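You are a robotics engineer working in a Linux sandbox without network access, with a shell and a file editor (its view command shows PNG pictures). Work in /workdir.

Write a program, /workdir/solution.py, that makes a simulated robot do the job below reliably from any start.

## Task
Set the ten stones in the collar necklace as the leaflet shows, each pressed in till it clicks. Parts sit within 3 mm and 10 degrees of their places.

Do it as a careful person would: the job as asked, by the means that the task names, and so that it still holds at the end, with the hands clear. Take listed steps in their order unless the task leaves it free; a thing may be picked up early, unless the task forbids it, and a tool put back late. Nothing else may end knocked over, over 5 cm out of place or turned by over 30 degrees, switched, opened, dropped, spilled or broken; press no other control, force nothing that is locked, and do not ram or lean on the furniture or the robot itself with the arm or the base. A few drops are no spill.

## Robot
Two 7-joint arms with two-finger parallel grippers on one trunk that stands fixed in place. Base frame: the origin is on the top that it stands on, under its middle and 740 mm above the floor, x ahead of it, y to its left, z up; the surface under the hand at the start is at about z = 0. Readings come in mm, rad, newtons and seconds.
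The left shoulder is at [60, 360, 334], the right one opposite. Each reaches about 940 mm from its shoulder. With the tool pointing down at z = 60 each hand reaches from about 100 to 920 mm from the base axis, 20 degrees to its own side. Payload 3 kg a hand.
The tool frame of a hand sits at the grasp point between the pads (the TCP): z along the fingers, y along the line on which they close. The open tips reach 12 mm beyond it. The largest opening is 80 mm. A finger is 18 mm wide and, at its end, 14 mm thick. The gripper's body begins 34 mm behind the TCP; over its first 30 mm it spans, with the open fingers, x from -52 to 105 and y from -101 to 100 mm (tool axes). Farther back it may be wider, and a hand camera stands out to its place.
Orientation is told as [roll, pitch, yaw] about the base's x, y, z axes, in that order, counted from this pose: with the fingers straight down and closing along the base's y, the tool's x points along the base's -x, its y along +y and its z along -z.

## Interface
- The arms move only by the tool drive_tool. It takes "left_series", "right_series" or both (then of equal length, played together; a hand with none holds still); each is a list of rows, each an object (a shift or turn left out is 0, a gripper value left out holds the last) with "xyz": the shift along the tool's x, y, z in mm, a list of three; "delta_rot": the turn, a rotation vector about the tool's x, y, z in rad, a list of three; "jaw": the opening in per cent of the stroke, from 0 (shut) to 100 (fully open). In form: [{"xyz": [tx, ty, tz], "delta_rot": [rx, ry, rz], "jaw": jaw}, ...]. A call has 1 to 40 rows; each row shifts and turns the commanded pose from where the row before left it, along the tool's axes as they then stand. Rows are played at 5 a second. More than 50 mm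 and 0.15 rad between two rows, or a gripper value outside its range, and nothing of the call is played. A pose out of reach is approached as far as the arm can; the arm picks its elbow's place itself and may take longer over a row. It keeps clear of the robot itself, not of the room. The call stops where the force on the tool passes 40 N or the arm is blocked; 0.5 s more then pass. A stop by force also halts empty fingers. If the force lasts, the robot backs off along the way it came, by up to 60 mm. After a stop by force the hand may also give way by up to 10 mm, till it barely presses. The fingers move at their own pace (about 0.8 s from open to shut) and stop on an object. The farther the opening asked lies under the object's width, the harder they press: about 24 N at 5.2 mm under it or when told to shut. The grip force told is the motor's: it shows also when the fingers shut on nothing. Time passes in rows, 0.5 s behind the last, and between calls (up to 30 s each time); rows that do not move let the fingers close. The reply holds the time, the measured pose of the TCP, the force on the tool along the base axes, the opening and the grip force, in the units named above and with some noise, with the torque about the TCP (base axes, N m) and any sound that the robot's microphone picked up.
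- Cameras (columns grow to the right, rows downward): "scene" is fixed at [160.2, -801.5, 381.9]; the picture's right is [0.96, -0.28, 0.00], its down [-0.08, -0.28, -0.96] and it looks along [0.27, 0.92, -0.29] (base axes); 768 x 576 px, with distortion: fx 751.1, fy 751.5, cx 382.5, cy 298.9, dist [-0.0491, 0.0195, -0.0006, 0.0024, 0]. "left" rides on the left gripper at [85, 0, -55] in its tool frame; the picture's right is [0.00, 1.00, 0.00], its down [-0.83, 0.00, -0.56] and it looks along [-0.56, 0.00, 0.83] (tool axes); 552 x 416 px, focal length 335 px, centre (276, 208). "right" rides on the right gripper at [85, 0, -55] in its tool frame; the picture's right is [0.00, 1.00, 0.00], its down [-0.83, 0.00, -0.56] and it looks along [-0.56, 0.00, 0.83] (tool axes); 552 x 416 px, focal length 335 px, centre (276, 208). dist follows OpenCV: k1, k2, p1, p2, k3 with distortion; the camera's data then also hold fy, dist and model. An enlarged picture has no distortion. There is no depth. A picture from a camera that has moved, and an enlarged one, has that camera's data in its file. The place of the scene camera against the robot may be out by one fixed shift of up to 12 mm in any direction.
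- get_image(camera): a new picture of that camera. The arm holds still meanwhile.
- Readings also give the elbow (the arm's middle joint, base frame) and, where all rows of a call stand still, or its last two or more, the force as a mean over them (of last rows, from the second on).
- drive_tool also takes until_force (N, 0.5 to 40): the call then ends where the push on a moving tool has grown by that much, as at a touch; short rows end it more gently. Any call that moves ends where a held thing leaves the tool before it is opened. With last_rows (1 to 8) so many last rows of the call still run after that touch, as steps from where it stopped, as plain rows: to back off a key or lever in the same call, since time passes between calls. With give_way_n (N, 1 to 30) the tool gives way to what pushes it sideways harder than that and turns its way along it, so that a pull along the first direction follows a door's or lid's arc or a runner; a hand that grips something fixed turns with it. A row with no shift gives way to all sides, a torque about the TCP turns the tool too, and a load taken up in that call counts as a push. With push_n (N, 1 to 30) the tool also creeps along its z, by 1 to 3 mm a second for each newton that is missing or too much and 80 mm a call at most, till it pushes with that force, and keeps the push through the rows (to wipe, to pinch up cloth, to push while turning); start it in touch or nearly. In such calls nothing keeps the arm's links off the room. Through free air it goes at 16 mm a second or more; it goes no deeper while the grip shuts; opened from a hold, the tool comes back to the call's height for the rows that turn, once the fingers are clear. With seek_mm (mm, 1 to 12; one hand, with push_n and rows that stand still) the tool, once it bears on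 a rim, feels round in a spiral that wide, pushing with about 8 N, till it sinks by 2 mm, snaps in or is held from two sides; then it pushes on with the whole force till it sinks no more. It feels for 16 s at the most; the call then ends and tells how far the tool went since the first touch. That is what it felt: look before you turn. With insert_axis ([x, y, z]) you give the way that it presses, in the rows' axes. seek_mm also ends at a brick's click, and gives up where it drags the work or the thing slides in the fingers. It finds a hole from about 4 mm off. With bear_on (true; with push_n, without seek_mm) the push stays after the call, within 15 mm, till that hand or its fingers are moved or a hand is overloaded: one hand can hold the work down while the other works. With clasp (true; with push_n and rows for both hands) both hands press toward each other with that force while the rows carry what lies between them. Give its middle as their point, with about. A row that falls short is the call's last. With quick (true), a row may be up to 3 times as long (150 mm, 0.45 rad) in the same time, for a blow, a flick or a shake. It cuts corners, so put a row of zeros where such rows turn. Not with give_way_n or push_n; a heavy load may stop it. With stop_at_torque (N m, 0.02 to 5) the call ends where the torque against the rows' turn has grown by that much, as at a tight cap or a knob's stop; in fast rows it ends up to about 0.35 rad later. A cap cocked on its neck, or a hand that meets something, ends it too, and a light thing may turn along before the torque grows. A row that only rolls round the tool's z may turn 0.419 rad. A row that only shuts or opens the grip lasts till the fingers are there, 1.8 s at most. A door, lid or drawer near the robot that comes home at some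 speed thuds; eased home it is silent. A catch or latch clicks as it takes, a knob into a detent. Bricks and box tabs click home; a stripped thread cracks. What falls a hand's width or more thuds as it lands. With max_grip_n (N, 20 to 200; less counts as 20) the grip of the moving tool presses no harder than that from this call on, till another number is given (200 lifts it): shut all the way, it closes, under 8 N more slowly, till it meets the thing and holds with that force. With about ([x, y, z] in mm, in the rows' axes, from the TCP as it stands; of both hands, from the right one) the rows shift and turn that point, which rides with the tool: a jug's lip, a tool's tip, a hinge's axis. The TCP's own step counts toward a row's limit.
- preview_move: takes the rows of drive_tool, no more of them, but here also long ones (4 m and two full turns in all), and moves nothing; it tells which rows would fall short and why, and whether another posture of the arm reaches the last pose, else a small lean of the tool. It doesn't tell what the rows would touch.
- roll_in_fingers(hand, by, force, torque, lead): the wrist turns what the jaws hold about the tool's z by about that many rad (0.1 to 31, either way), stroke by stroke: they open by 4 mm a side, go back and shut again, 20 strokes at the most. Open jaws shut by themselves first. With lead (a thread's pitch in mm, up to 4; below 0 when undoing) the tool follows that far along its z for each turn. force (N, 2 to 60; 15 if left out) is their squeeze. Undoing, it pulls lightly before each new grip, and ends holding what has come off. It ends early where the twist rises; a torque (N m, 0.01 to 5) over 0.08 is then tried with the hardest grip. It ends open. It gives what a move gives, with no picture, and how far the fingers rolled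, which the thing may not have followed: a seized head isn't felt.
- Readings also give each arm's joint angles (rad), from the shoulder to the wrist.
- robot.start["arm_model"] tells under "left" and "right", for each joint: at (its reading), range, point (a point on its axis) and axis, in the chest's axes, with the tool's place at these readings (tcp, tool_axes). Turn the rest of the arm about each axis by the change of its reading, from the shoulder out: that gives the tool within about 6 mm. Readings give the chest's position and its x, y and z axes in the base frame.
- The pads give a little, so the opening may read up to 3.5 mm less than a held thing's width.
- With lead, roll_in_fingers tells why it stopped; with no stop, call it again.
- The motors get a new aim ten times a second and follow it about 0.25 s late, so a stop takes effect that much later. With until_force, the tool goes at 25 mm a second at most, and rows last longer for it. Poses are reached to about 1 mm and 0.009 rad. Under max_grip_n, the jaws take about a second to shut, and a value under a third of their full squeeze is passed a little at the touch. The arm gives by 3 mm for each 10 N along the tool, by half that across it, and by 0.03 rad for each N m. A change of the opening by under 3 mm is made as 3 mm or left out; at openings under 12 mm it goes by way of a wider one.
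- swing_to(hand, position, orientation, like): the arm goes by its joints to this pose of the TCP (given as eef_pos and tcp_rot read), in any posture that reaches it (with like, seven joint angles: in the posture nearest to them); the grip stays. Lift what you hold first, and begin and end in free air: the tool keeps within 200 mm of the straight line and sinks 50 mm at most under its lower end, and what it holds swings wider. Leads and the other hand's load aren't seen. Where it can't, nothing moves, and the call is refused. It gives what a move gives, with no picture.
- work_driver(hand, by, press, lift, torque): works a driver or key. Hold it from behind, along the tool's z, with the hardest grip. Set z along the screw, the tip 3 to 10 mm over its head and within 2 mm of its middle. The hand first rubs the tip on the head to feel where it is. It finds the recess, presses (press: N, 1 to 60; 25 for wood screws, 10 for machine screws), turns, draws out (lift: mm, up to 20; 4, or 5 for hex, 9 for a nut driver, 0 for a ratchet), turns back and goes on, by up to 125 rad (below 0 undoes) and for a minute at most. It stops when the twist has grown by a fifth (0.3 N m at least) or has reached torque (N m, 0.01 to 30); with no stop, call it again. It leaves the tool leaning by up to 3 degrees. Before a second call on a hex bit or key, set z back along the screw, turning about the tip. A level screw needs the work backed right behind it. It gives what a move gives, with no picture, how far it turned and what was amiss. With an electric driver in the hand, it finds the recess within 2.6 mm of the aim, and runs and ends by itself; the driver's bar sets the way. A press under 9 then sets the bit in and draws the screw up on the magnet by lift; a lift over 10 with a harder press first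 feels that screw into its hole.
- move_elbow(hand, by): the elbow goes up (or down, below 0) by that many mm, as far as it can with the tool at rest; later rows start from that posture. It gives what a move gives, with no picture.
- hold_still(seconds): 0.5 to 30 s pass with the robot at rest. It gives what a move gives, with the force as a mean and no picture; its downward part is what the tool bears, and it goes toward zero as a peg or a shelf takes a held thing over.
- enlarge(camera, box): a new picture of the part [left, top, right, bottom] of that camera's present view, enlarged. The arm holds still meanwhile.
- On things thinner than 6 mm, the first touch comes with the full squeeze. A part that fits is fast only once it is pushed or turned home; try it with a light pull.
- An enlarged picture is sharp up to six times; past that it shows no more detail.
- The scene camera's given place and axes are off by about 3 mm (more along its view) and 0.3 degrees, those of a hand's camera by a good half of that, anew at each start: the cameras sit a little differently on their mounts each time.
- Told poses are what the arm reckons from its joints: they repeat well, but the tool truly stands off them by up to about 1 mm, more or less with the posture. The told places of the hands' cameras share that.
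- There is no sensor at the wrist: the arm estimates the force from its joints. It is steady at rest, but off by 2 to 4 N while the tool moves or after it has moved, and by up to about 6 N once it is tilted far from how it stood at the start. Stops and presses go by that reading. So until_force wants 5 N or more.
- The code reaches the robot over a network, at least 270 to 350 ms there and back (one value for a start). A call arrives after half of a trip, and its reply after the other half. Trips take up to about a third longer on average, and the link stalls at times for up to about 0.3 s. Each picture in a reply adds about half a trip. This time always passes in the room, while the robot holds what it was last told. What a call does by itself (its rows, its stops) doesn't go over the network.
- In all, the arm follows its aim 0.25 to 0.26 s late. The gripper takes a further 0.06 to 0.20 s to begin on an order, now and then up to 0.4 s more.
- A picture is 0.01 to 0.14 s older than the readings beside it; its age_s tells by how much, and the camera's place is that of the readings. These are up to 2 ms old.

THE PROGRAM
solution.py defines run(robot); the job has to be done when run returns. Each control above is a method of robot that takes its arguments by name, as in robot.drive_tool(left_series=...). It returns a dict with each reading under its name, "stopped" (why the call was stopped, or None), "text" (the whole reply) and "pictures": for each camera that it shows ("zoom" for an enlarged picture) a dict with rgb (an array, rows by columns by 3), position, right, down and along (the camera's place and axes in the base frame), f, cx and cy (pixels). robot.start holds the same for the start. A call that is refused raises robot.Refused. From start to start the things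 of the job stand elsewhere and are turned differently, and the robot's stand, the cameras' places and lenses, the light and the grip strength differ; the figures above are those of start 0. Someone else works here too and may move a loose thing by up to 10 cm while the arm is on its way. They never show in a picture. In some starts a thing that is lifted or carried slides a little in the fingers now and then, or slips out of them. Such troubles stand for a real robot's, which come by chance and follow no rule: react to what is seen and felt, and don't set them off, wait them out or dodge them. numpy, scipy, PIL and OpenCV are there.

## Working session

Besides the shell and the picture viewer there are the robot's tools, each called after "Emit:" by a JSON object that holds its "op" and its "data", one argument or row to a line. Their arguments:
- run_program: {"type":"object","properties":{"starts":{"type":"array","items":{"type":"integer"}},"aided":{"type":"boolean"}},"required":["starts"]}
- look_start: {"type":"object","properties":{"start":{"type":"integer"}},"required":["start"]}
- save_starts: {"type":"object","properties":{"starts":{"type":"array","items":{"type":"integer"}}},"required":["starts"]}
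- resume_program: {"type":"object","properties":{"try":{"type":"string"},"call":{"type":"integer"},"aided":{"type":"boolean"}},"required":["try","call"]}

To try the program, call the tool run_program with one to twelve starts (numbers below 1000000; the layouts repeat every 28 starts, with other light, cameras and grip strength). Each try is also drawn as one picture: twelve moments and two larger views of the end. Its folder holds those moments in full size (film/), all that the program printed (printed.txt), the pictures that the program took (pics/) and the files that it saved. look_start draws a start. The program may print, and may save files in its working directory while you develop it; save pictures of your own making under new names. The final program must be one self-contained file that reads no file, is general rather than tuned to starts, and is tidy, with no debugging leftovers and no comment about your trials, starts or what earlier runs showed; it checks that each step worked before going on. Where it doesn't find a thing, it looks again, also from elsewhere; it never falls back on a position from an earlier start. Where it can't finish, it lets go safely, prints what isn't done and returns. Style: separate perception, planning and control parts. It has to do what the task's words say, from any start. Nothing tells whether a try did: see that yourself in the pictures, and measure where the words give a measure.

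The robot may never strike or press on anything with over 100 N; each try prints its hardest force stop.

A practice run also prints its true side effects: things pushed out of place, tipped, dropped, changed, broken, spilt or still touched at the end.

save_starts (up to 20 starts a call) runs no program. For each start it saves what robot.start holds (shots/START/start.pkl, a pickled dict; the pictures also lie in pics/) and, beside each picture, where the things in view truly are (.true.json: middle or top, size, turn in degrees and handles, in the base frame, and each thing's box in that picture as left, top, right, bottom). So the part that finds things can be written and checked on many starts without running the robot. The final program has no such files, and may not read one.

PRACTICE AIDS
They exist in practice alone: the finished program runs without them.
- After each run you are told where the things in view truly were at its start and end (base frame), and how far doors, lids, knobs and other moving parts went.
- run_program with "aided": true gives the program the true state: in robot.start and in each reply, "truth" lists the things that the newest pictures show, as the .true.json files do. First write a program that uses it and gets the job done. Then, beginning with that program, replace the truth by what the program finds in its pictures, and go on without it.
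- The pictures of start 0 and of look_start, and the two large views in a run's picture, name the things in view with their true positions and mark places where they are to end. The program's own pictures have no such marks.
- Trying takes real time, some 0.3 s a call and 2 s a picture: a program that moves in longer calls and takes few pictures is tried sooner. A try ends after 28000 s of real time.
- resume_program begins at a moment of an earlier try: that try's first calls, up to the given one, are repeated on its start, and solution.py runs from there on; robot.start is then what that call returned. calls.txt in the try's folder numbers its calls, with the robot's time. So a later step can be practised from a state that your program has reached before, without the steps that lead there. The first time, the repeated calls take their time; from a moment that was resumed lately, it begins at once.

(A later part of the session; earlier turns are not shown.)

Emit:
{"op": "run_program", "data": {
  "starts": [50008,50009,50010,50011,50012,50013,50014,50015,50016,50017,50018,50019]
}}

```text
start 50008: the program ran to its end; ended at 506 s after 420 calls; force stops 0; side effects: none; picture: runs/054_start50008/film.png
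truly, at the start (base frame, mm): oval stone middle [232.0, -175.0, 8.0], turned -131.0 degrees; pear stone middle [327.0, 254.0, 8.0], turned 114.0 degrees; square stone middle [197.0, 40.0, 8.0], turned 173.0 degrees; round stone middle [503.0, 161.0, 8.0], turned -19.0 degrees; round stone middle [466.0, 245.0, 8.0], turned -84.0 degrees; round stone middle [245.0, -216.0, 8.0], turned -178.0 degrees; square stone middle [166.0, 107.0, 8.0], turned 79.0 degrees; round stone middle [496.0, 307.0, 8.0], turned -97.0 degrees; round stone middle [365.0, -145.0, 8.0], turned -90.0 degrees; round stone middle [397.0, 269.0, 8.0], turned 171.0 degrees; leaflet middle [645.0, 24.0, 133.0], turned -85.0 degrees; sealed paste carton middle [690.0, 460.0, 45.0], turned -86.0 degrees
truly, at the end (base frame, mm): oval stone middle [307.0, 60.0, 31.0], turned -90.0 degrees; pear stone middle [261.0, 60.0, 31.0], turned -90.0 degrees; square stone middle [315.0, 97.0, 31.0], turned 179.0 degrees; round stone middle [337.0, 126.0, 31.0], turned 0.0 degrees; round stone middle [368.0, 144.0, 31.0], turned -90.0 degrees; round stone middle [277.0, 24.0, 31.0], turned -121.0 degrees; square stone middle [315.0, 23.0, 31.0], turned 90.0 degrees; round stone middle [337.0, -6.0, 31.0], turned -120.0 degrees; round stone middle [368.0, -24.0, 31.0], turned -120.0 degrees; round stone middle [277.0, 96.0, 31.0], turned 179.0 degrees; sealed paste carton middle [690.0, 460.0, 45.0], turned -86.0 degrees
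All ten stones are set.

start 50009: the program ran to its end; ended at 631 s after 515 calls; force stops 0; side effects: none; picture: runs/054_start50009/film.png
truly, at the start (base frame, mm): oval stone middle [357.0, -138.0, 8.0], turned -62.0 degrees; pear stone middle [367.0, 230.0, 8.0], turned -81.0 degrees; square stone middle [160.0, 37.0, 8.0], turned 39.0 degrees; round stone middle [322.0, -208.0, 8.0], turned -167.0 degrees; round stone middle [423.0, 237.0, 8.0], turned 83.0 degrees; round stone middle [202.0, 2.0, 8.0], turned 162.0 degrees; square stone middle [267.0, -352.0, 8.0], turned -177.0 degrees; round stone middle [164.0, 267.0, 8.0], turned 173.0 degrees; round stone middle [256.0, -151.0, 8.0], turned 66.0 degrees; round stone middle [390.0, 142.0, 8.0], turned 169.0 degrees; leaflet middle [611.0, 10.0, 133.0], turned -90.0 degrees; sealed paste carton middle [690.0, 410.0, 45.0], turned -86.0 degrees
truly, at the end (base frame, mm): oval stone middle [307.0, 10.0, 31.0], turned -90.0 degrees; pear stone middle [261.0, 10.0, 31.0], turned -91.0 degrees; square stone middle [315.0, 47.0, 31.0], turned 0.0 degrees; round stone middle [337.0, -56.0, 31.0], turned 150.0 degrees; round stone middle [368.0, 94.0, 31.0], turned 90.0 degrees; round stone middle [277.0, 46.0, 31.0], turned 179.0 degrees; square stone middle [315.0, -27.0, 31.0], turned 180.0 degrees; round stone middle [337.0, 77.0, 31.0], turned -119.0 degrees; round stone middle [368.0, -74.0, 31.0], turned 120.0 degrees; round stone middle [277.0, -26.0, 31.0], turned -121.0 degrees; sealed paste carton middle [690.0, 410.0, 45.0], turned -86.0 degrees
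middle red stone: the right hand stopped in row 5 (right hand): the held thing left the tool; the commanded pose is now the measured one
left blue stone: the right hand stopped in row 16 (right hand): the held thing left the tool; the commanded pose is now the measured one
All ten stones are set.

start 50010: the program ran to its end; ended at 580 s after 459 calls; force stops 0; side effects: none; picture: runs/054_start50010/film.png
truly, at the start (base frame, mm): pear stone middle [337.0, 258.0, 8.0], turned 139.0 degrees; square stone middle [267.0, 144.0, 8.0], turned 154.0 degrees; round stone middle [447.0, -328.0, 8.0], turned 54.0 degrees; round stone middle [324.0, 110.0, 8.0], turned -97.0 degrees; round stone middle [437.0, -235.0, 8.0], turned -71.0 degrees; square stone middle [399.0, -308.0, 8.0], turned -88.0 degrees; round stone middle [396.0, 244.0, 8.0], turned 166.0 degrees; round stone middle [296.0, -192.0, 8.0], turned -24.0 degrees; leaflet middle [633.0, -127.0, 133.0], turned -92.0 degrees; sealed paste carton middle [690.0, 360.0, 45.0], turned -86.0 degrees
truly, at the end (base frame, mm): oval stone middle [307.0, -40.0, 31.0], turned 90.0 degrees; pear stone middle [262.0, -40.0, 31.0], turned -90.0 degrees; square stone middle [315.0, -3.0, 31.0], turned 180.0 degrees; round stone middle [337.0, -106.0, 31.0], turned 29.0 degrees; round stone middle [368.0, 44.0, 31.0], turned -60.0 degrees; round stone middle [277.0, -76.0, 31.0], turned -91.0 degrees; square stone middle [315.0, -77.0, 31.0], turned -1.0 degrees; round stone middle [337.0, 27.0, 31.0], turned -150.0 degrees; round stone middle [368.0, -124.0, 31.0], turned -60.0 degrees; round stone middle [277.0, -4.0, 31.0], turned 120.0 degrees; sealed paste carton middle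 [690.0, 360.0, 45.0], turned -86.0 degrees; leaflet middle [633.0, -127.0, 133.0], turned -92.0 degrees
middle red stone: the stone is no longer where it was
middle red stone: the left hand did not get to its place
All ten stones are set.

start 50011: the program ran to its end; ended at 518 s after 421 calls; force stops 0; side effects: none; picture: runs/054_start50011/film.png
truly, at the start (base frame, mm): oval stone middle [426.0, -213.0, 8.0], turned 134.0 degrees; pear stone middle [330.0, 162.0, 8.0], turned 147.0 degrees; square stone middle [238.0, 115.0, 8.0], turned -35.0 degrees; round stone middle [356.0, -376.0, 8.0], turned 121.0 degrees; round stone middle [401.0, 147.0, 8.0], turned 105.0 degrees; round stone middle [476.0, -238.0, 8.0], turned -171.0 degrees; square stone middle [333.0, -200.0, 8.0], turned -30.0 degrees; round stone middle [292.0, 285.0, 8.0], turned -133.0 degrees; round stone middle [95.0, -132.0, 8.0], turned -47.0 degrees; round stone middle [402.0, 95.0, 8.0], turned -15.0 degrees; leaflet middle [636.0, 6.0, 133.0], turned -93.0 degrees; sealed paste carton middle [690.0, 360.0, 45.0], turned -86.0 degrees
truly, at the end (base frame, mm): oval stone middle [307.0, -40.0, 31.0], turned 90.0 degrees; pear stone middle [262.0, -40.0, 31.0], turned -90.0 degrees; square stone middle [315.0, -3.0, 31.0], turned -90.0 degrees; round stone middle [337.0, -106.0, 31.0], turned 90.0 degrees; round stone middle [368.0, 44.0, 31.0], turned 120.0 degrees; round stone middle [277.0, -76.0, 31.0], turned -151.0 degrees; square stone middle [315.0, -77.0, 31.0], turned 1.0 degrees; round stone middle [337.0, 27.0, 31.0], turned 150.0 degrees; round stone middle [368.0, -124.0, 31.0], turned 30.0 degrees; round stone middle [277.0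, -4.0, 31.0], turned 60.0 degrees; sealed paste carton middle [690.0, 360.0, 45.0], turned -86.0 degrees
All ten stones are set.

start 50012: the program ran to its end; ended at 518 s after 428 calls; force stops 0; side effects: none; picture: runs/054_start50012/film.png
truly, at the start (base frame, mm): oval stone middle [95.0, -45.0, 8.0], turned -48.0 degrees; pear stone middle [398.0, 287.0, 8.0], turned -54.0 degrees; square stone middle [68.0, 184.0, 8.0], turned -36.0 degrees; round stone middle [157.0, -144.0, 8.0], turned 52.0 degrees; round stone middle [473.0, 74.0, 8.0], turned 161.0 degrees; round stone middle [418.0, -223.0, 8.0], turned -108.0 degrees; square stone middle [378.0, -178.0, 8.0], turned 128.0 degrees; round stone middle [452.0, 232.0, 8.0], turned -37.0 degrees; round stone middle [296.0, -145.0, 8.0], turned 48.0 degrees; round stone middle [328.0, 203.0, 8.0], turned 51.0 degrees; leaflet middle [605.0, 54.0, 133.0], turned -89.0 degrees; sealed paste carton middle [640.0, 410.0, 45.0], turned -86.0 degrees
truly, at the end (base frame, mm): oval stone middle [257.0, 10.0, 31.0], turned 90.0 degrees; pear stone middle [211.0, 10.0, 31.0], turned -91.0 degrees; square stone middle [265.0, 47.0, 31.0], turned -90.0 degrees; round stone middle [287.0, -56.0, 31.0], turned 120.0 degrees; round stone middle [318.0, 94.0, 31.0], turned 151.0 degrees; round stone middle [227.0, -26.0, 31.0], turned -120.0 degrees; square stone middle [265.0, -27.0, 31.0], turned -180.0 degrees; round stone middle [287.0, 77.0, 31.0], turned -30.0 degrees; round stone middle [318.0, -74.0, 31.0], turned 1.0 degrees; round stone middle [227.0, 46.0, 31.0], turned 120.0 degrees; sealed paste carton middle [640.0, 410.0, 45.0], turned -86.0 degrees
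All ten stones are set.

start 50013: the program ran to its end; ended at 592 s after 489 calls; force stops 0; side effects: none; picture: runs/054_start50013/film.png
truly, at the start (base frame, mm): oval stone middle [374.0, -157.0, 8.0], turned -69.0 degrees; pear stone middle [464.0, -38.0, 8.0], turned 54.0 degrees; square stone middle [353.0, 173.0, 8.0], turned -10.0 degrees; round stone middle [127.0, -232.0, 8.0], turned -164.0 degrees; round stone middle [374.0, 224.0, 8.0], turned -36.0 degrees; round stone middle [234.0, -151.0, 8.0], turned 105.0 degrees; square stone middle [129.0, -44.0, 8.0], turned 68.0 degrees; round stone middle [237.0, 291.0, 8.0], turned -70.0 degrees; round stone middle [285.0, -178.0, 8.0], turned -143.0 degrees; round stone middle [336.0, 307.0, 8.0], turned -144.0 degrees; sealed paste carton middle [640.0, 410.0, 45.0], turned -86.0 degrees; leaflet middle [604.0, -8.0, 133.0], turned -89.0 degrees
truly, at the end (base frame, mm): oval stone middle [257.0, 10.0, 31.0], turned -90.0 degrees; pear stone middle [211.0, 10.0, 31.0], turned -90.0 degrees; square stone middle [265.0, 47.0, 31.0], turned 90.0 degrees; round stone middle [287.0, -56.0, 31.0], turned -60.0 degrees; round stone middle [318.0, 94.0, 31.0], turned -30.0 degrees; round stone middle [227.0, 46.0, 31.0], turned 179.0 degrees; square stone middle [265.0, -27.0, 31.0], turned 90.0 degrees; round stone middle [287.0, 76.0, 31.0], turned 180.0 degrees; round stone middle [318.0, -74.0, 31.0], turned -90.0 degrees; round stone middle [227.0, -26.0, 31.0], turned 150.0 degrees; sealed paste carton middle [640.0, 410.0, 45.0], turned -86.0 degrees
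All ten stones are set.

start 50014: the program ran to its end; ended at 481 s after 401 calls; force stops 0; side effects: none; picture: runs/054_start50014/film.png
truly, at the start (base frame, mm): oval stone middle [509.0, -198.0, 8.0], turned 106.0 degrees; pear stone middle [202.0, -99.0, 8.0], turned -131.0 degrees; square stone middle [199.0, -29.0, 8.0], turned 65.0 degrees; round stone middle [127.0, -197.0, 8.0], turned -12.0 degrees; round stone middle [224.0, 156.0, 8.0], turned -122.0 degrees; round stone middle [312.0, -190.0, 8.0], turned -76.0 degrees; square stone middle [328.0, -323.0, 8.0], turned 94.0 degrees; round stone middle [370.0, 320.0, 8.0], turned 74.0 degrees; round stone middle [168.0, 19.0, 8.0], turned -141.0 degrees; round stone middle [125.0, 141.0, 8.0], turned 76.0 degrees; leaflet middle [649.0, -25.0, 133.0], turned -92.0 degrees; sealed paste carton middle [690.0, 360.0, 45.0], turned -86.0 degrees
truly, at the end (base frame, mm): oval stone middle [307.0, -40.0, 31.0], turned 90.0 degrees; pear stone middle [262.0, -40.0, 31.0], turned -90.0 degrees; square stone middle [315.0, -3.0, 31.0], turned 90.0 degrees; round stone middle [337.0, -106.0, 31.0], turned 60.0 degrees; round stone middle [368.0, 44.0, 31.0], turned -180.0 degrees; round stone middle [277.0, -4.0, 31.0], turned -121.0 degrees; square stone middle [315.0, -77.0, 31.0], turned 90.0 degrees; round stone middle [337.0, 27.0, 31.0], turned 120.0 degrees; round stone middle [368.0, -124.0, 31.0], turned -60.0 degrees; round stone middle [277.0, -76.0, 31.0], turned 0.0 degrees; sealed paste carton middle [690.0, 360.0, 45.0], turned -86.0 degrees
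All ten stones are set.

start 50015: the program ran to its end; ended at 586 s after 482 calls; force stops 0; side effects: none; picture: runs/054_start50015/film.png
truly, at the start (base frame, mm): oval stone middle [245.0, -182.0, 8.0], turned 146.0 degrees; pear stone middle [449.0, 274.0, 8.0], turned 147.0 degrees; square stone middle [158.0, 131.0, 8.0], turned -166.0 degrees; round stone middle [322.0, -140.0, 8.0], turned 29.0 degrees; round stone middle [356.0, 227.0, 8.0], turned 154.0 degrees; round stone middle [234.0, -139.0, 8.0], turned -77.0 degrees; square stone middle [380.0, -99.0, 8.0], turned -129.0 degrees; round stone middle [520.0, 108.0, 8.0], turned -169.0 degrees; round stone middle [497.0, -65.0, 8.0], turned 142.0 degrees; round stone middle [348.0, 406.0, 8.0], turned -156.0 degrees; leaflet middle [661.0, 74.0, 133.0], turned -90.0 degrees; sealed paste carton middle [690.0, 460.0, 45.0], turned -86.0 degrees
truly, at the end (base frame, mm): oval stone middle [307.0, 60.0, 31.0], turned -90.0 degrees; pear stone middle [261.0, 60.0, 31.0], turned -90.0 degrees; square stone middle [315.0, 97.0, 31.0], turned -179.0 degrees; round stone middle [337.0, -6.0, 31.0], turned -31.0 degrees; round stone middle [368.0, 144.0, 31.0], turned 150.0 degrees; round stone middle [277.0, 96.0, 31.0], turned 0.0 degrees; square stone middle [315.0, 23.0, 31.0], turned -90.0 degrees; round stone middle [337.0, 127.0, 31.0], turned 60.0 degrees; round stone middle [368.0, -24.0, 31.0], turned -151.0 degrees; round stone middle [277.0, 24.0, 31.0], turned 180.0 degrees; sealed paste carton middle [690.0, 460.0, 45.0], turned -86.0 degrees
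left blue stone: the left hand stopped in row 5 (left hand): the held thing left the tool; the commanded pose is now the measured one
All ten stones are set.

start 50016: the program ran to its end; ended at 564 s after 455 calls; force stops 0; side effects: none; picture: runs/054_start50016/film.png
truly, at the start (base frame, mm): oval stone middle [150.0, -186.0, 8.0], turned 91.0 degrees; pear stone middle [164.0, 142.0, 8.0], turned 157.0 degrees; square stone middle [386.0, 285.0, 8.0], turned 86.0 degrees; round stone middle [405.0, -164.0, 8.0], turned -64.0 degrees; round stone middle [341.0, 225.0, 8.0], turned -111.0 degrees; round stone middle [206.0, -71.0, 8.0], turned -19.0 degrees; square stone middle [337.0, -317.0, 8.0], turned 144.0 degrees; round stone middle [193.0, 187.0, 8.0], turned 10.0 degrees; round stone middle [115.0, -19.0, 8.0], turned -101.0 degrees; round stone middle [495.0, 229.0, 8.0], turned -110.0 degrees; leaflet middle [646.0, 51.0, 133.0], turned -89.0 degrees; sealed paste carton middle [690.0, 460.0, 45.0], turned -86.0 degrees
truly, at the end (base frame, mm): oval stone middle [307.0, 60.0, 31.0], turned -89.0 degrees; pear stone middle [261.0, 60.0, 31.0], turned -90.0 degrees; square stone middle [315.0, 97.0, 31.0], turned 0.0 degrees; round stone middle [337.0, -6.0, 31.0], turned -120.0 degrees; round stone middle [368.0, 144.0, 31.0], turned -90.0 degrees; round stone middle [277.0, 96.0, 31.0], turned -60.0 degrees; square stone middle [315.0, 23.0, 31.0], turned 180.0 degrees; round stone middle [337.0, 126.0, 31.0], turned -60.0 degrees; round stone middle [368.0, -24.0, 31.0], turned 150.0 degrees; round stone middle [277.0, 24.0, 31.0], turned -120.0 degrees; sealed paste carton middle [690.0, 460.0, 45.0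], turned -86.0 degrees
right green stone: the stone cannot be set as it sits in the fingers
All ten stones are set.

start 50017: the program ran to its end; ended at 518 s after 423 calls; force stops 0; side effects: none; picture: runs/054_start50017/film.png
truly, at the start (base frame, mm): oval stone middle [100.0, -197.0, 8.0], turned 122.0 degrees; pear stone middle [332.0, 132.0, 8.0], turned -14.0 degrees; square stone middle [412.0, 294.0, 8.0], turned -162.0 degrees; round stone middle [371.0, -244.0, 8.0], turned 179.0 degrees; round stone middle [516.0, 220.0, 8.0], turned -73.0 degrees; round stone middle [184.0, -173.0, 8.0], turned -124.0 degrees; square stone middle [305.0, -227.0, 8.0], turned -113.0 degrees; round stone middle [312.0, 173.0, 8.0], turned -96.0 degrees; round stone middle [377.0, -291.0, 8.0], turned 126.0 degrees; round stone middle [455.0, 209.0, 8.0], turned -25.0 degrees; sealed paste carton middle [690.0, 360.0, 45.0], turned -86.0 degrees; leaflet middle [636.0, -82.0, 133.0], turned -95.0 degrees
truly, at the end (base frame, mm): oval stone middle [307.0, -40.0, 31.0], turned 90.0 degrees; pear stone middle [261.0, -40.0, 31.0], turned -90.0 degrees; square stone middle [315.0, -77.0, 31.0], turned 180.0 degrees; round stone middle [337.0, -106.0, 31.0], turned 120.0 degrees; round stone middle [368.0, 44.0, 31.0], turned -90.0 degrees; round stone middle [277.0, -4.0, 31.0], turned -30.0 degrees; square stone middle [315.0, -3.0, 31.0], turned 0.0 degrees; round stone middle [337.0, 26.0, 31.0], turned -29.0 degrees; round stone middle [368.0, -124.0, 31.0], turned 120.0 degrees; round stone middle [277.0, -76.0, 31.0], turned 0.0 degrees; sealed paste carton middle [690.0, 360.0, 45.0], turned -86.0 degrees; leaflet middle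 [636.0, -82.0, 133.0], turned -95.0 degrees
All ten stones are set.

start 50018: the program ran to its end; ended at 545 s after 447 calls; force stops 0; side effects: none; picture: runs/054_start50018/film.png
truly, at the start (base frame, mm): oval stone middle [340.0, -219.0, 8.0], turned -173.0 degrees; pear stone middle [317.0, 128.0, 8.0], turned 97.0 degrees; square stone middle [395.0, 249.0, 8.0], turned 37.0 degrees; round stone middle [485.0, -221.0, 8.0], turned 131.0 degrees; round stone middle [221.0, 119.0, 8.0], turned 179.0 degrees; round stone middle [199.0, -257.0, 8.0], turned -155.0 degrees; square stone middle [523.0, -25.0, 8.0], turned -154.0 degrees; round stone middle [321.0, 172.0, 8.0], turned -88.0 degrees; round stone middle [176.0, -75.0, 8.0], turned -105.0 degrees; round stone middle [143.0, 194.0, 8.0], turned -14.0 degrees; leaflet middle [657.0, -15.0, 133.0], turned -87.0 degrees; sealed paste carton middle [690.0, 360.0, 45.0], turned -86.0 degrees
truly, at the end (base frame, mm): oval stone middle [307.0, -40.0, 31.0], turned 90.0 degrees; pear stone middle [261.0, -40.0, 31.0], turned -90.0 degrees; square stone middle [315.0, -77.0, 31.0], turned 0.0 degrees; round stone middle [337.0, -106.0, 31.0], turned 90.0 degrees; round stone middle [368.0, 44.0, 31.0], turned 120.0 degrees; round stone middle [277.0, -76.0, 31.0], turned -150.0 degrees; square stone middle [315.0, -3.0, 31.0], turned -90.0 degrees; round stone middle [337.0, 26.0, 31.0], turned -30.0 degrees; round stone middle [368.0, -124.0, 31.0], turned -180.0 degrees; round stone middle [277.0, -4.0, 31.0], turned -90.0 degrees; sealed paste carton middle [690.0, 360.0, 45.0], turned -86.0 degrees
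right pink stone: the stone needs another grip
All ten stones are set.

start 50019: the program ran to its end; ended at 528 s after 421 calls; force stops 0; side effects: none; picture: runs/054_start50019/film.png
truly, at the start (base frame, mm): oval stone middle [308.0, -279.0, 8.0], turned 36.0 degrees; pear stone middle [337.0, 124.0, 8.0], turned -30.0 degrees; square stone middle [523.0, 99.0, 8.0], turned -119.0 degrees; round stone middle [402.0, -229.0, 8.0], turned -158.0 degrees; round stone middle [152.0, 178.0, 8.0], turned -123.0 degrees; round stone middle [328.0, -181.0, 8.0], turned 0.0 degrees; square stone middle [499.0, -200.0, 8.0], turned 76.0 degrees; round stone middle [463.0, 146.0, 8.0], turned 113.0 degrees; round stone middle [271.0, 126.0, 8.0], turned 55.0 degrees; round stone middle [217.0, 76.0, 8.0], turned 64.0 degrees; leaflet middle [650.0, -77.0, 133.0], turned -91.0 degrees; sealed paste carton middle [690.0, 360.0, 45.0], turned -86.0 degrees
truly, at the end (base frame, mm): oval stone middle [307.0, -40.0, 31.0], turned 90.0 degrees; pear stone middle [261.0, -40.0, 31.0], turned -90.0 degrees; square stone middle [315.0, -3.0, 31.0], turned -90.0 degrees; round stone middle [337.0, -106.0, 31.0], turned 120.0 degrees; round stone middle [368.0, -124.0, 31.0], turned 150.0 degrees; round stone middle [277.0, -76.0, 31.0], turned -60.0 degrees; square stone middle [315.0, -77.0, 31.0], turned -179.0 degrees; round stone middle [337.0, 26.0, 31.0], turned 150.0 degrees; round stone middle [368.0, 44.0, 31.0], turned 90.0 degrees; round stone middle [277.0, -4.0, 31.0], turned 60.0 degrees; sealed paste carton middle [690.0, 360.0, 45.0], turned -86.0 degrees
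All ten stones are set.
```

Emit:
{"op": "run_program", "data": {
  "starts": [50020,50021,50022,50023,50024,50025,50026,50027]
}}

```text
start 50020: the program ran to its end; ended at 558 s after 443 calls; force stops 0; side effects: none; picture: runs/055_start50020/film.png
truly, at the start (base frame, mm): oval stone middle [401.0, -233.0, 8.0], turned 24.0 degrees; pear stone middle [199.0, 70.0, 8.0], turned 163.0 degrees; square stone middle [337.0, 250.0, 8.0], turned -66.0 degrees; round stone middle [333.0, -203.0, 8.0], turned 2.0 degrees; round stone middle [282.0, 200.0, 8.0], turned -16.0 degrees; round stone middle [196.0, -46.0, 8.0], turned 65.0 degrees; square stone middle [499.0, -77.0, 8.0], turned -13.0 degrees; round stone middle [226.0, 236.0, 8.0], turned 125.0 degrees; round stone middle [445.0, -209.0, 8.0], turned -160.0 degrees; round stone middle [456.0, 169.0, 8.0], turned -62.0 degrees; leaflet middle [646.0, -28.0, 133.0], turned -94.0 degrees; sealed paste carton middle [690.0, 410.0, 45.0], turned -86.0 degrees
truly, at the end (base frame, mm): oval stone middle [307.0, 10.0, 31.0], turned 90.0 degrees; pear stone middle [261.0, 10.0, 31.0], turned -90.0 degrees; square stone middle [315.0, 47.0, 31.0], turned 0.0 degrees; round stone middle [337.0, -56.0, 31.0], turned -60.0 degrees; round stone middle [368.0, 94.0, 31.0], turned -90.0 degrees; round stone middle [277.0, 46.0, 31.0], turned 30.0 degrees; square stone middle [315.0, -27.0, 31.0], turned 0.0 degrees; round stone middle [337.0, 76.0, 31.0], turned 61.0 degrees; round stone middle [368.0, -74.0, 31.0], turned -149.0 degrees; round stone middle [277.0, -26.0, 31.0], turned -30.0 degrees; sealed paste carton middle [690.0, 410.0, 45.0], turned -86.0 degrees
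middle red stone: the stone is no longer where it was
All ten stones are set.

start 50021: the program ran to its end; ended at 475 s after 399 calls; force stops 0; side effects: none; picture: runs/055_start50021/film.png
truly, at the start (base frame, mm): oval stone middle [173.0, -61.0, 8.0], turned -142.0 degrees; pear stone middle [142.0, 56.0, 8.0], turned 65.0 degrees; square stone middle [228.0, 116.0, 8.0], turned -154.0 degrees; round stone middle [377.0, -338.0, 8.0], turned 103.0 degrees; round stone middle [400.0, 284.0, 8.0], turned -31.0 degrees; round stone middle [350.0, -271.0, 8.0], turned 103.0 degrees; square stone middle [540.0, -320.0, 8.0], turned -122.0 degrees; round stone middle [410.0, 134.0, 8.0], turned 136.0 degrees; round stone middle [203.0, -238.0, 8.0], turned -14.0 degrees; round stone middle [517.0, 66.0, 8.0], turned -115.0 degrees; leaflet middle [667.0, 39.0, 133.0], turned -90.0 degrees; sealed paste carton middle [690.0, 360.0, 45.0], turned -86.0 degrees
truly, at the end (base frame, mm): oval stone middle [307.0, -40.0, 31.0], turned 90.0 degrees; pear stone middle [261.0, -40.0, 31.0], turned -90.0 degrees; square stone middle [315.0, -3.0, 31.0], turned 180.0 degrees; round stone middle [337.0, -106.0, 31.0], turned 60.0 degrees; round stone middle [368.0, 44.0, 31.0], turned -30.0 degrees; round stone middle [277.0, -76.0, 31.0], turned 90.0 degrees; square stone middle [315.0, -77.0, 31.0], turned 0.0 degrees; round stone middle [337.0, 26.0, 31.0], turned -120.0 degrees; round stone middle [368.0, -124.0, 31.0], turned 60.0 degrees; round stone middle [277.0, -4.0, 31.0], turned -150.0 degrees; sealed paste carton middle [690.0, 360.0, 45.0], turned -86.0 degrees
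All ten stones are set.

start 50022: the program ran to its end; ended at 667 s after 522 calls; force stops 0; side effects: none; picture: runs/055_start50022/film.png
truly, at the start (base frame, mm): oval stone middle [291.0, -114.0, 8.0], turned -6.0 degrees; pear stone middle [120.0, 44.0, 8.0], turned -54.0 degrees; square stone middle [358.0, 378.0, 8.0], turned -9.0 degrees; round stone middle [265.0, -171.0, 8.0], turned 51.0 degrees; round stone middle [330.0, 232.0, 8.0], turned 170.0 degrees; round stone middle [301.0, -224.0, 8.0], turned -153.0 degrees; square stone middle [204.0, -118.0, 8.0], turned 129.0 degrees; round stone middle [178.0, 298.0, 8.0], turned -43.0 degrees; round stone middle [368.0, -190.0, 8.0], turned 92.0 degrees; round stone middle [221.0, 230.0, 8.0], turned -46.0 degrees; leaflet middle [589.0, 6.0, 133.0], turned -95.0 degrees; sealed paste carton middle [640.0, 460.0, 45.0], turned -86.0 degrees
truly, at the end (base frame, mm): oval stone middle [257.0, 60.0, 31.0], turned -90.0 degrees; pear stone middle [211.0, 60.0, 31.0], turned -90.0 degrees; square stone middle [265.0, 23.0, 31.0], turned -91.0 degrees; round stone middle [287.0, -6.0, 31.0], turned 150.0 degrees; round stone middle [318.0, 144.0, 31.0], turned -151.0 degrees; round stone middle [227.0, 24.0, 31.0], turned -120.0 degrees; square stone middle [265.0, 97.0, 31.0], turned -90.0 degrees; round stone middle [287.0, 127.0, 31.0], turned -30.0 degrees; round stone middle [318.0, -24.0, 31.0], turned 59.0 degrees; round stone middle [227.0, 96.0, 31.0], turned -120.0 degrees; sealed paste carton middle [640.0, 460.0, 45.0], turned -86.0 degrees
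left yellow stone: the left hand stopped in row 9 (left hand): the held thing left the tool; the commanded pose is now the measured one
right blue stone: the left hand stopped in row 6 (left hand): the held thing left the tool; the commanded pose is now the measured one
The job is broken off: the right hand did not get to its place
All ten stones are set.

start 50023: the program ran to its end; ended at 596 s after 465 calls; force stops 0; side effects: none; picture: runs/055_start50023/film.png
truly, at the start (base frame, mm): oval stone middle [109.0, 35.0, 8.0], turned -31.0 degrees; pear stone middle [254.0, 266.0, 8.0], turned 81.0 degrees; square stone middle [289.0, 218.0, 8.0], turned -55.0 degrees; round stone middle [310.0, -80.0, 8.0], turned -91.0 degrees; round stone middle [131.0, -44.0, 8.0], turned -18.0 degrees; round stone middle [289.0, -169.0, 8.0], turned -60.0 degrees; square stone middle [335.0, -193.0, 8.0], turned -55.0 degrees; round stone middle [189.0, 299.0, 8.0], turned -40.0 degrees; round stone middle [143.0, -159.0, 8.0], turned 121.0 degrees; round stone middle [107.0, 80.0, 8.0], turned 3.0 degrees; leaflet middle [606.0, -18.0, 133.0], turned -90.0 degrees; sealed paste carton middle [640.0, 460.0, 45.0], turned -86.0 degrees
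truly, at the end (base frame, mm): oval stone middle [257.0, 60.0, 31.0], turned -90.0 degrees; pear stone middle [211.0, 60.0, 31.0], turned -90.0 degrees; square stone middle [265.0, 97.0, 31.0], turned 0.0 degrees; round stone middle [287.0, -6.0, 31.0], turned 179.0 degrees; round stone middle [318.0, 144.0, 31.0], turned -120.0 degrees; round stone middle [227.0, 24.0, 31.0], turned -90.0 degrees; square stone middle [265.0, 23.0, 31.0], turned 0.0 degrees; round stone middle [287.0, 126.0, 31.0], turned -60.0 degrees; round stone middle [318.0, -24.0, 31.0], turned -150.0 degrees; round stone middle [227.0, 96.0, 31.0], turned -60.0 degrees; sealed paste carton middle [640.0, 460.0, 45.0], turned -86.0 degrees
left green stone: the stone cannot be set as it sits in the fingers
All ten stones are set.

start 50024: the program ran to its end; ended at 494 s after 398 calls; force stops 0; side effects: none; picture: runs/055_start50024/film.png
truly, at the start (base frame, mm): oval stone middle [409.0, -249.0, 8.0], turned 151.0 degrees; pear stone middle [514.0, 68.0, 8.0], turned 119.0 degrees; square stone middle [169.0, 88.0, 8.0], turned 126.0 degrees; round stone middle [394.0, -146.0, 8.0], turned 122.0 degrees; round stone middle [225.0, 236.0, 8.0], turned -176.0 degrees; round stone middle [515.0, -177.0, 8.0], turned 104.0 degrees; square stone middle [195.0, -60.0, 8.0], turned -99.0 degrees; round stone middle [237.0, 338.0, 8.0], turned 19.0 degrees; round stone middle [342.0, -134.0, 8.0], turned -27.0 degrees; round stone middle [198.0, 173.0, 8.0], turned 64.0 degrees; leaflet middle [651.0, 136.0, 133.0], turned -88.0 degrees; sealed paste carton middle [690.0, 460.0, 45.0], turned -86.0 degrees
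truly, at the end (base frame, mm): oval stone middle [307.0, 60.0, 31.0], turned 90.0 degrees; pear stone middle [261.0, 60.0, 31.0], turned -90.0 degrees; square stone middle [315.0, 97.0, 31.0], turned 90.0 degrees; round stone middle [337.0, -6.0, 31.0], turned 90.0 degrees; round stone middle [368.0, 144.0, 31.0], turned 120.0 degrees; round stone middle [277.0, 24.0, 31.0], turned 120.0 degrees; square stone middle [315.0, 23.0, 31.0], turned -90.0 degrees; round stone middle [337.0, 126.0, 31.0], turned -90.0 degrees; round stone middle [368.0, -24.0, 31.0], turned -60.0 degrees; round stone middle [277.0, 96.0, 31.0], turned 0.0 degrees; sealed paste carton middle [690.0, 460.0, 45.0], turned -86.0 degrees; leaflet middle [651.0, 136.0, 133.0], turned -88.0 degrees
All ten stones are set.

start 50025: the program ran to its end; ended at 645 s after 495 calls; force stops 0; side effects: none; picture: runs/055_start50025/film.png
truly, at the start (base frame, mm): oval stone middle [430.0, -341.0, 8.0], turned -25.0 degrees; pear stone middle [340.0, 233.0, 8.0], turned -131.0 degrees; square stone middle [275.0, 128.0, 8.0], turned -58.0 degrees; round stone middle [447.0, -251.0, 8.0], turned 27.0 degrees; round stone middle [182.0, 32.0, 8.0], turned -70.0 degrees; round stone middle [493.0, -210.0, 8.0], turned 151.0 degrees; square stone middle [356.0, -273.0, 8.0], turned 139.0 degrees; round stone middle [503.0, 62.0, 8.0], turned 97.0 degrees; round stone middle [505.0, 8.0, 8.0], turned 150.0 degrees; round stone middle [500.0, 125.0, 8.0], turned 128.0 degrees; leaflet middle [646.0, -108.0, 133.0], turned -91.0 degrees; sealed paste carton middle [690.0, 360.0, 45.0], turned -86.0 degrees; flat bead middle [300.0, -620.0, 5.0], turned 90.0 degrees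; faceted bead middle [355.0, -650.0, 8.0], turned 90.0 degrees
truly, at the end (base frame, mm): oval stone middle [307.0, -40.0, 31.0], turned -90.0 degrees; pear stone middle [261.0, -40.0, 31.0], turned -90.0 degrees; square stone middle [315.0, -3.0, 31.0], turned -89.0 degrees; round stone middle [337.0, -106.0, 31.0], turned 0.0 degrees; round stone middle [368.0, -124.0, 31.0], turned -30.0 degrees; round stone middle [277.0, -76.0, 31.0], turned 120.0 degrees; square stone middle [315.0, -77.0, 31.0], turned 90.0 degrees; round stone middle [337.0, 26.0, 31.0], turned 90.0 degrees; round stone middle [368.0, 44.0, 31.0], turned 120.0 degrees; round stone middle [277.0, -4.0, 31.0], turned 120.0 degrees; sealed paste carton middle [690.0, 360.0, 45.0], turned -86.0 degrees; leaflet middle [646.0, -108.0, 133.0], turned -91.0 degrees
right pink stone: the right hand stopped in row 10 (right hand): the held thing left the tool; the commanded pose is now the measured one
right green stone: the stone is no longer where it was
right green stone: the left hand did not get to its place
All ten stones are set.

start 50026: the program ran to its end; ended at 555 s after 445 calls; force stops 0; side effects: none; picture: runs/055_start50026/film.png
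truly, at the start (base frame, mm): oval stone middle [202.0, -275.0, 8.0], turned 73.0 degrees; pear stone middle [353.0, 269.0, 8.0], turned -14.0 degrees; square stone middle [178.0, 205.0, 8.0], turned 38.0 degrees; round stone middle [281.0, -111.0, 8.0], turned 93.0 degrees; round stone middle [322.0, 331.0, 8.0], turned 0.0 degrees; round stone middle [67.0, -53.0, 8.0], turned 56.0 degrees; square stone middle [414.0, -123.0, 8.0], turned -38.0 degrees; round stone middle [181.0, 342.0, 8.0], turned 128.0 degrees; round stone middle [458.0, -70.0, 8.0], turned -112.0 degrees; round stone middle [292.0, 254.0, 8.0], turned -132.0 degrees; leaflet middle [610.0, 31.0, 133.0], turned -88.0 degrees; sealed paste carton middle [640.0, 460.0, 45.0], turned -86.0 degrees
truly, at the end (base frame, mm): oval stone middle [257.0, 60.0, 31.0], turned 89.0 degrees; pear stone middle [211.0, 60.0, 31.0], turned -91.0 degrees; square stone middle [265.0, 97.0, 31.0], turned 0.0 degrees; round stone middle [287.0, 126.0, 31.0], turned 60.0 degrees; round stone middle [318.0, 144.0, 31.0], turned -60.0 degrees; round stone middle [227.0, 24.0, 31.0], turned -60.0 degrees; square stone middle [265.0, 23.0, 31.0], turned 1.0 degrees; round stone middle [287.0, -6.0, 31.0], turned 60.0 degrees; round stone middle [318.0, -24.0, 31.0], turned -90.0 degrees; round stone middle [227.0, 96.0, 31.0], turned 150.0 degrees; sealed paste carton middle [640.0, 460.0, 45.0], turned -86.0 degrees
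middle red stone: the stone is no longer where it was
All ten stones are set.

start 50027: the program ran to its end; ended at 465 s after 400 calls; force stops 0; side effects: none; picture: runs/055_start50027/film.png
truly, at the start (base frame, mm): oval stone middle [215.0, -164.0, 8.0], turned 173.0 degrees; pear stone middle [392.0, 207.0, 8.0], turned 164.0 degrees; square stone middle [315.0, 319.0, 8.0], turned -137.0 degrees; round stone middle [309.0, -150.0, 8.0], turned 53.0 degrees; round stone middle [332.0, 176.0, 8.0], turned 36.0 degrees; round stone middle [209.0, -224.0, 8.0], turned -1.0 degrees; square stone middle [440.0, -258.0, 8.0], turned -8.0 degrees; round stone middle [201.0, 128.0, 8.0], turned -14.0 degrees; round stone middle [489.0, -276.0, 8.0], turned -84.0 degrees; round stone middle [518.0, 77.0, 8.0], turned -27.0 degrees; leaflet middle [658.0, 20.0, 133.0], turned -92.0 degrees; sealed paste carton middle [690.0, 410.0, 45.0], turned -86.0 degrees
truly, at the end (base frame, mm): oval stone middle [307.0, 10.0, 31.0], turned -90.0 degrees; pear stone middle [261.0, 10.0, 31.0], turned -90.0 degrees; square stone middle [315.0, 47.0, 31.0], turned 180.0 degrees; round stone middle [337.0, -56.0, 31.0], turned -31.0 degrees; round stone middle [368.0, 94.0, 31.0], turned 60.0 degrees; round stone middle [277.0, -26.0, 31.0], turned 60.0 degrees; square stone middle [315.0, -27.0, 31.0], turned -90.0 degrees; round stone middle [337.0, 76.0, 31.0], turned -120.0 degrees; round stone middle [368.0, -74.0, 31.0], turned -60.0 degrees; round stone middle [277.0, 46.0, 31.0], turned -61.0 degrees; sealed paste carton middle [690.0, 410.0, 45.0], turned -86.0 degrees
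All ten stones are set.
```

Emit:
{"op": "run_program", "data": {
  "starts": [50028,50029,50030,50031,50032,50033,50034,50035]
}}

```text
start 50028: the program ran to its end; ended at 818 s after 619 calls; force stops 0; side effects: none; picture: runs/056_start50028/film.png
truly, at the start (base frame, mm): oval stone middle [319.0, -182.0, 8.0], turned -49.0 degrees; pear stone middle [396.0, 158.0, 8.0], turned -172.0 degrees; square stone middle [272.0, 191.0, 8.0], turned -157.0 degrees; round stone middle [187.0, -11.0, 8.0], turned -8.0 degrees; round stone middle [301.0, 302.0, 8.0], turned -78.0 degrees; round stone middle [517.0, -105.0, 8.0], turned 130.0 degrees; square stone middle [408.0, -334.0, 8.0], turned 174.0 degrees; round stone middle [278.0, 136.0, 8.0], turned 43.0 degrees; round stone middle [304.0, -302.0, 8.0], turned 74.0 degrees; round stone middle [519.0, 125.0, 8.0], turned 77.0 degrees; leaflet middle [659.0, -95.0, 133.0], turned -92.0 degrees; sealed paste carton middle [690.0, 360.0, 45.0], turned -86.0 degrees
truly, at the end (base frame, mm): oval stone middle [307.0, -40.0, 31.0], turned -90.0 degrees; pear stone middle [262.0, -40.0, 31.0], turned -90.0 degrees; square stone middle [315.0, -3.0, 31.0], turned -180.0 degrees; round stone middle [337.0, -106.0, 31.0], turned -1.0 degrees; round stone middle [368.0, 44.0, 31.0], turned -150.0 degrees; round stone middle [277.0, -4.0, 31.0], turned 150.0 degrees; square stone middle [315.0, -77.0, 31.0], turned -89.0 degrees; round stone middle [337.0, 27.0, 31.0], turned 120.0 degrees; round stone middle [368.0, -124.0, 31.0], turned 151.0 degrees; round stone middle [277.0, -76.0, 31.0], turned 60.0 degrees; sealed paste carton middle [690.0, 360.0, 45.0], turned -86.0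 degrees; leaflet middle [659.0, -95.0, 133.0], turned -92.0 degrees
middle purple stone: the stone is no longer where it was
middle red stone: the right hand stopped in row 9 (right hand): the held thing left the tool; the commanded pose is now the measured one
left green stone: the right hand stopped in row 13 (right hand): the held thing left the tool; the commanded pose is now the measured one
left green stone: the stone cannot be set as it sits in the fingers
right blue stone: the left hand stopped in row 11 (left hand): the held thing left the tool; the commanded pose is now the measured one
All ten stones are set.

start 50029: the program ran to its end; ended at 523 s after 436 calls; force stops 0; side effects: none; picture: runs/056_start50029/film.png
truly, at the start (base frame, mm): oval stone middle [428.0, -192.0, 8.0], turned 136.0 degrees; pear stone middle [154.0, 249.0, 8.0], turned 86.0 degrees; square stone middle [362.0, 214.0, 8.0], turned -21.0 degrees; round stone middle [327.0, -123.0, 8.0], turned -179.0 degrees; round stone middle [424.0, 237.0, 8.0], turned 98.0 degrees; round stone middle [253.0, -131.0, 8.0], turned -5.0 degrees; square stone middle [323.0, -177.0, 8.0], turned -52.0 degrees; round stone middle [243.0, 218.0, 8.0], turned -165.0 degrees; round stone middle [203.0, -215.0, 8.0], turned -134.0 degrees; round stone middle [363.0, 273.0, 8.0], turned 46.0 degrees; leaflet middle [652.0, -16.0, 133.0], turned -86.0 degrees
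truly, at the end (base frame, mm): oval stone middle [307.0, 60.0, 31.0], turned 90.0 degrees; pear stone middle [261.0, 60.0, 31.0], turned -90.0 degrees; square stone middle [315.0, 97.0, 31.0], turned 90.0 degrees; round stone middle [337.0, -6.0, 31.0], turned 121.0 degrees; round stone middle [368.0, 144.0, 31.0], turned 120.0 degrees; round stone middle [277.0, 24.0, 31.0], turned -60.0 degrees; square stone middle [315.0, 23.0, 31.0], turned 1.0 degrees; round stone middle [337.0, 126.0, 31.0], turned 120.0 degrees; round stone middle [368.0, -24.0, 31.0], turned -60.0 degrees; round stone middle [277.0, 96.0, 31.0], turned 60.0 degrees; sealed paste carton middle [690.0, 460.0, 45.0], turned -86.0 degrees
All ten stones are set.

start 50030: the program ran to its end; ended at 519 s after 429 calls; force stops 0; side effects: none; picture: runs/056_start50030/film.png
truly, at the start (base frame, mm): oval stone middle [336.0, -228.0, 8.0], turned -6.0 degrees; pear stone middle [384.0, 223.0, 8.0], turned -12.0 degrees; square stone middle [180.0, 37.0, 8.0], turned -25.0 degrees; round stone middle [161.0, -194.0, 8.0], turned 34.0 degrees; round stone middle [527.0, 202.0, 8.0], turned 74.0 degrees; round stone middle [522.0, -27.0, 8.0], turned -10.0 degrees; square stone middle [157.0, -42.0, 8.0], turned -147.0 degrees; round stone middle [115.0, 208.0, 8.0], turned -84.0 degrees; round stone middle [367.0, -95.0, 8.0], turned 92.0 degrees; round stone middle [455.0, 214.0, 8.0], turned 40.0 degrees; leaflet middle [652.0, -5.0, 133.0], turned -90.0 degrees; sealed paste carton middle [690.0, 460.0, 45.0], turned -86.0 degrees
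truly, at the end (base frame, mm): oval stone middle [307.0, 60.0, 31.0], turned -90.0 degrees; pear stone middle [261.0, 60.0, 31.0], turned -90.0 degrees; square stone middle [315.0, 97.0, 31.0], turned 90.0 degrees; round stone middle [337.0, -6.0, 31.0], turned 121.0 degrees; round stone middle [368.0, 144.0, 31.0], turned 61.0 degrees; round stone middle [277.0, 24.0, 31.0], turned -2.0 degrees; square stone middle [315.0, 23.0, 31.0], turned -90.0 degrees; round stone middle [337.0, 127.0, 31.0], turned -90.0 degrees; round stone middle [368.0, -24.0, 31.0], turned 60.0 degrees; round stone middle [277.0, 96.0, 31.0], turned 90.0 degrees; sealed paste carton middle [690.0, 460.0, 45.0], turned -86.0 degrees
All ten stones are set.

start 50031: the program ran to its end; ended at 531 s after 426 calls; force stops 0; side effects: none; picture: runs/056_start50031/film.png
truly, at the start (base frame, mm): oval stone middle [274.0, -210.0, 8.0], turned 149.0 degrees; pear stone middle [446.0, 147.0, 8.0], turned 88.0 degrees; square stone middle [402.0, 138.0, 8.0], turned 172.0 degrees; round stone middle [202.0, -278.0, 8.0], turned -35.0 degrees; round stone middle [243.0, 317.0, 8.0], turned -138.0 degrees; round stone middle [289.0, -282.0, 8.0], turned 144.0 degrees; square stone middle [369.0, -272.0, 8.0], turned 98.0 degrees; round stone middle [493.0, 284.0, 8.0], turned -104.0 degrees; round stone middle [468.0, -275.0, 8.0], turned -176.0 degrees; round stone middle [353.0, 203.0, 8.0], turned -131.0 degrees; sealed paste carton middle [690.0, 360.0, 45.0], turned -86.0 degrees; leaflet middle [622.0, 31.0, 133.0], turned -97.0 degrees
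truly, at the end (base frame, mm): oval stone middle [307.0, -40.0, 31.0], turned -90.0 degrees; pear stone middle [261.0, -40.0, 31.0], turned -90.0 degrees; square stone middle [315.0, -3.0, 31.0], turned -90.0 degrees; round stone middle [337.0, -106.0, 31.0], turned -60.0 degrees; round stone middle [368.0, 44.0, 31.0], turned 120.0 degrees; round stone middle [277.0, -76.0, 31.0], turned -150.0 degrees; square stone middle [315.0, -77.0, 31.0], turned 180.0 degrees; round stone middle [337.0, 26.0, 31.0], turned -90.0 degrees; round stone middle [368.0, -124.0, 31.0], turned 150.0 degrees; round stone middle [277.0, -4.0, 31.0], turned -120.0 degrees; sealed paste carton middle [690.0, 360.0, 45.0], turned -86.0 degrees
right yellow stone: the stone needs another grip
All ten stones are set.

start 50032: the program ran to its end; ended at 617 s after 497 calls; force stops 0; side effects: none; picture: runs/056_start50032/film.png
truly, at the start (base frame, mm): oval stone middle [304.0, -204.0, 8.0], turned -127.0 degrees; pear stone middle [113.0, 202.0, 8.0], turned -174.0 degrees; square stone middle [142.0, 78.0, 8.0], turned 177.0 degrees; round stone middle [332.0, -144.0, 8.0], turned -12.0 degrees; round stone middle [435.0, 270.0, 8.0], turned 177.0 degrees; round stone middle [96.0, 67.0, 8.0], turned 42.0 degrees; square stone middle [445.0, 101.0, 8.0], turned -85.0 degrees; round stone middle [124.0, 155.0, 8.0], turned 160.0 degrees; round stone middle [227.0, -130.0, 8.0], turned -37.0 degrees; round stone middle [262.0, 286.0, 8.0], turned -46.0 degrees; leaflet middle [587.0, 23.0, 133.0], turned -85.0 degrees; sealed paste carton middle [640.0, 460.0, 45.0], turned -86.0 degrees
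truly, at the end (base frame, mm): oval stone middle [257.0, 60.0, 31.0], turned -90.0 degrees; pear stone middle [211.0, 60.0, 31.0], turned -90.0 degrees; square stone middle [265.0, 97.0, 31.0], turned 89.0 degrees; round stone middle [287.0, -6.0, 31.0], turned -91.0 degrees; round stone middle [318.0, 144.0, 31.0], turned 150.0 degrees; round stone middle [227.0, 96.0, 31.0], turned -60.0 degrees; square stone middle [265.0, 23.0, 31.0], turned -90.0 degrees; round stone middle [287.0, 127.0, 31.0], turned 90.0 degrees; round stone middle [318.0, -24.0, 31.0], turned 30.0 degrees; round stone middle [227.0, 24.0, 31.0], turned -119.0 degrees; sealed paste carton middle [640.0, 460.0, 45.0], turned -86.0 degrees
left pink stone: the right hand stopped in row 23 (right hand): the held thing left the tool; the commanded pose is now the measured one
left yellow stone: the left hand stopped in row 3 (left hand): the held thing left the tool; the commanded pose is now the measured one
All ten stones are set.

start 50033: the program ran to its end; ended at 543 s after 430 calls; force stops 0; side effects: none; picture: runs/056_start50033/film.png
truly, at the start (base frame, mm): oval stone middle [491.0, -53.0, 8.0], turned -99.0 degrees; pear stone middle [532.0, 118.0, 8.0], turned 165.0 degrees; square stone middle [348.0, 379.0, 8.0], turned -46.0 degrees; round stone middle [369.0, -126.0, 8.0], turned -133.0 degrees; round stone middle [523.0, 291.0, 8.0], turned 142.0 degrees; round stone middle [449.0, -255.0, 8.0], turned -85.0 degrees; square stone middle [158.0, 48.0, 8.0], turned -12.0 degrees; round stone middle [348.0, 297.0, 8.0], turned 68.0 degrees; round stone middle [406.0, -76.0, 8.0], turned 120.0 degrees; round stone middle [226.0, 256.0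, 8.0], turned -96.0 degrees; sealed paste carton middle [690.0, 510.0, 45.0], turned -86.0 degrees; leaflet middle [663.0, 114.0, 133.0], turned -90.0 degrees
truly, at the end (base frame, mm): oval stone middle [307.0, 110.0, 31.0], turned -90.0 degrees; pear stone middle [261.0, 110.0, 31.0], turned -91.0 degrees; square stone middle [315.0, 73.0, 31.0], turned -180.0 degrees; round stone middle [337.0, 44.0, 31.0], turned 150.0 degrees; round stone middle [368.0, 194.0, 31.0], turned 120.0 degrees; round stone middle [277.0, 74.0, 31.0], turned -90.0 degrees; square stone middle [315.0, 147.0, 31.0], turned 0.0 degrees; round stone middle [337.0, 176.0, 31.0], turned 120.0 degrees; round stone middle [368.0, 26.0, 31.0], turned 89.0 degrees; round stone middle [277.0, 146.0, 31.0], turned -180.0 degrees; sealed paste carton middle [690.0, 510.0, 45.0], turned -86.0 degrees; leaflet middle [663.0, 114.0, 133.0], turned -90.0 degrees; end loop middle [425.0, -506.0, 16.0], turned -90.0 degrees
All ten stones are set.

start 50034: the program ran to its end; ended at 497 s after 403 calls; force stops 0; side effects: none; picture: runs/056_start50034/film.png
truly, at the start (base frame, mm): oval stone middle [287.0, -220.0, 8.0], turned -42.0 degrees; pear stone middle [158.0, 97.0, 8.0], turned 143.0 degrees; square stone middle [324.0, -106.0, 8.0], turned -95.0 degrees; round stone middle [380.0, -123.0, 8.0], turned -9.0 degrees; round stone middle [305.0, 245.0, 8.0], turned 164.0 degrees; round stone middle [300.0, -175.0, 8.0], turned 23.0 degrees; square stone middle [353.0, -229.0, 8.0], turned 94.0 degrees; round stone middle [181.0, 147.0, 8.0], turned -14.0 degrees; round stone middle [172.0, 53.0, 8.0], turned -130.0 degrees; round stone middle [379.0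, 225.0, 8.0], turned -56.0 degrees; leaflet middle [623.0, -9.0, 133.0], turned -96.0 degrees; sealed paste carton middle [690.0, 460.0, 45.0], turned -86.0 degrees; end loop middle [425.0, -556.0, 16.0], turned -90.0 degrees
truly, at the end (base frame, mm): oval stone middle [307.0, 60.0, 31.0], turned 90.0 degrees; pear stone middle [261.0, 60.0, 31.0], turned -89.0 degrees; square stone middle [315.0, 97.0, 31.0], turned -90.0 degrees; round stone middle [337.0, -6.0, 31.0], turned -91.0 degrees; round stone middle [368.0, 144.0, 31.0], turned 91.0 degrees; round stone middle [277.0, 24.0, 31.0], turned 0.0 degrees; square stone middle [315.0, 23.0, 31.0], turned 0.0 degrees; round stone middle [337.0, 126.0, 31.0], turned -90.0 degrees; round stone middle [368.0, -24.0, 31.0], turned -60.0 degrees; round stone middle [277.0, 96.0, 31.0], turned -30.0 degrees; sealed paste carton middle [690.0, 460.0, 45.0], turned -86.0 degrees
All ten stones are set.

start 50035: the program ran to its end; ended at 562 s after 452 calls; force stops 0; side effects: none; picture: runs/056_start50035/film.png
truly, at the start (base frame, mm): oval stone middle [297.0, -245.0, 8.0], turned 24.0 degrees; pear stone middle [257.0, 281.0, 8.0], turned -90.0 degrees; square stone middle [209.0, 141.0, 8.0], turned 137.0 degrees; round stone middle [206.0, -247.0, 8.0], turned 147.0 degrees; round stone middle [322.0, 259.0, 8.0], turned 49.0 degrees; round stone middle [518.0, -173.0, 8.0], turned 78.0 degrees; square stone middle [366.0, -238.0, 8.0], turned -19.0 degrees; round stone middle [400.0, 111.0, 8.0], turned -80.0 degrees; round stone middle [374.0, -313.0, 8.0], turned -139.0 degrees; round stone middle [358.0, 179.0, 8.0], turned -25.0 degrees; leaflet middle [652.0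, -24.0, 133.0], turned -87.0 degrees; sealed paste carton middle [690.0, 360.0, 45.0], turned -86.0 degrees
truly, at the end (base frame, mm): oval stone middle [307.0, -40.0, 31.0], turned 90.0 degrees; pear stone middle [262.0, -40.0, 31.0], turned -90.0 degrees; square stone middle [315.0, -3.0, 31.0], turned 91.0 degrees; round stone middle [337.0, -106.0, 31.0], turned -121.0 degrees; round stone middle [368.0, 44.0, 31.0], turned 0.0 degrees; round stone middle [277.0, -76.0, 31.0], turned 90.0 degrees; square stone middle [315.0, -77.0, 31.0], turned -90.0 degrees; round stone middle [337.0, 27.0, 31.0], turned 0.0 degrees; round stone middle [368.0, -124.0, 31.0], turned -180.0 degrees; round stone middle [277.0, -4.0, 31.0], turned 0.0 degrees; sealed paste carton middle [690.0, 360.0, 45.0], turned -86.0 degrees
middle red stone: the left hand stopped in row 11 (left hand): the held thing left the tool; the commanded pose is now the measured one
right yellow stone: the right hand stopped in row 13 (right hand): the held thing left the tool; the commanded pose is now the measured one
All ten stones are set.
```

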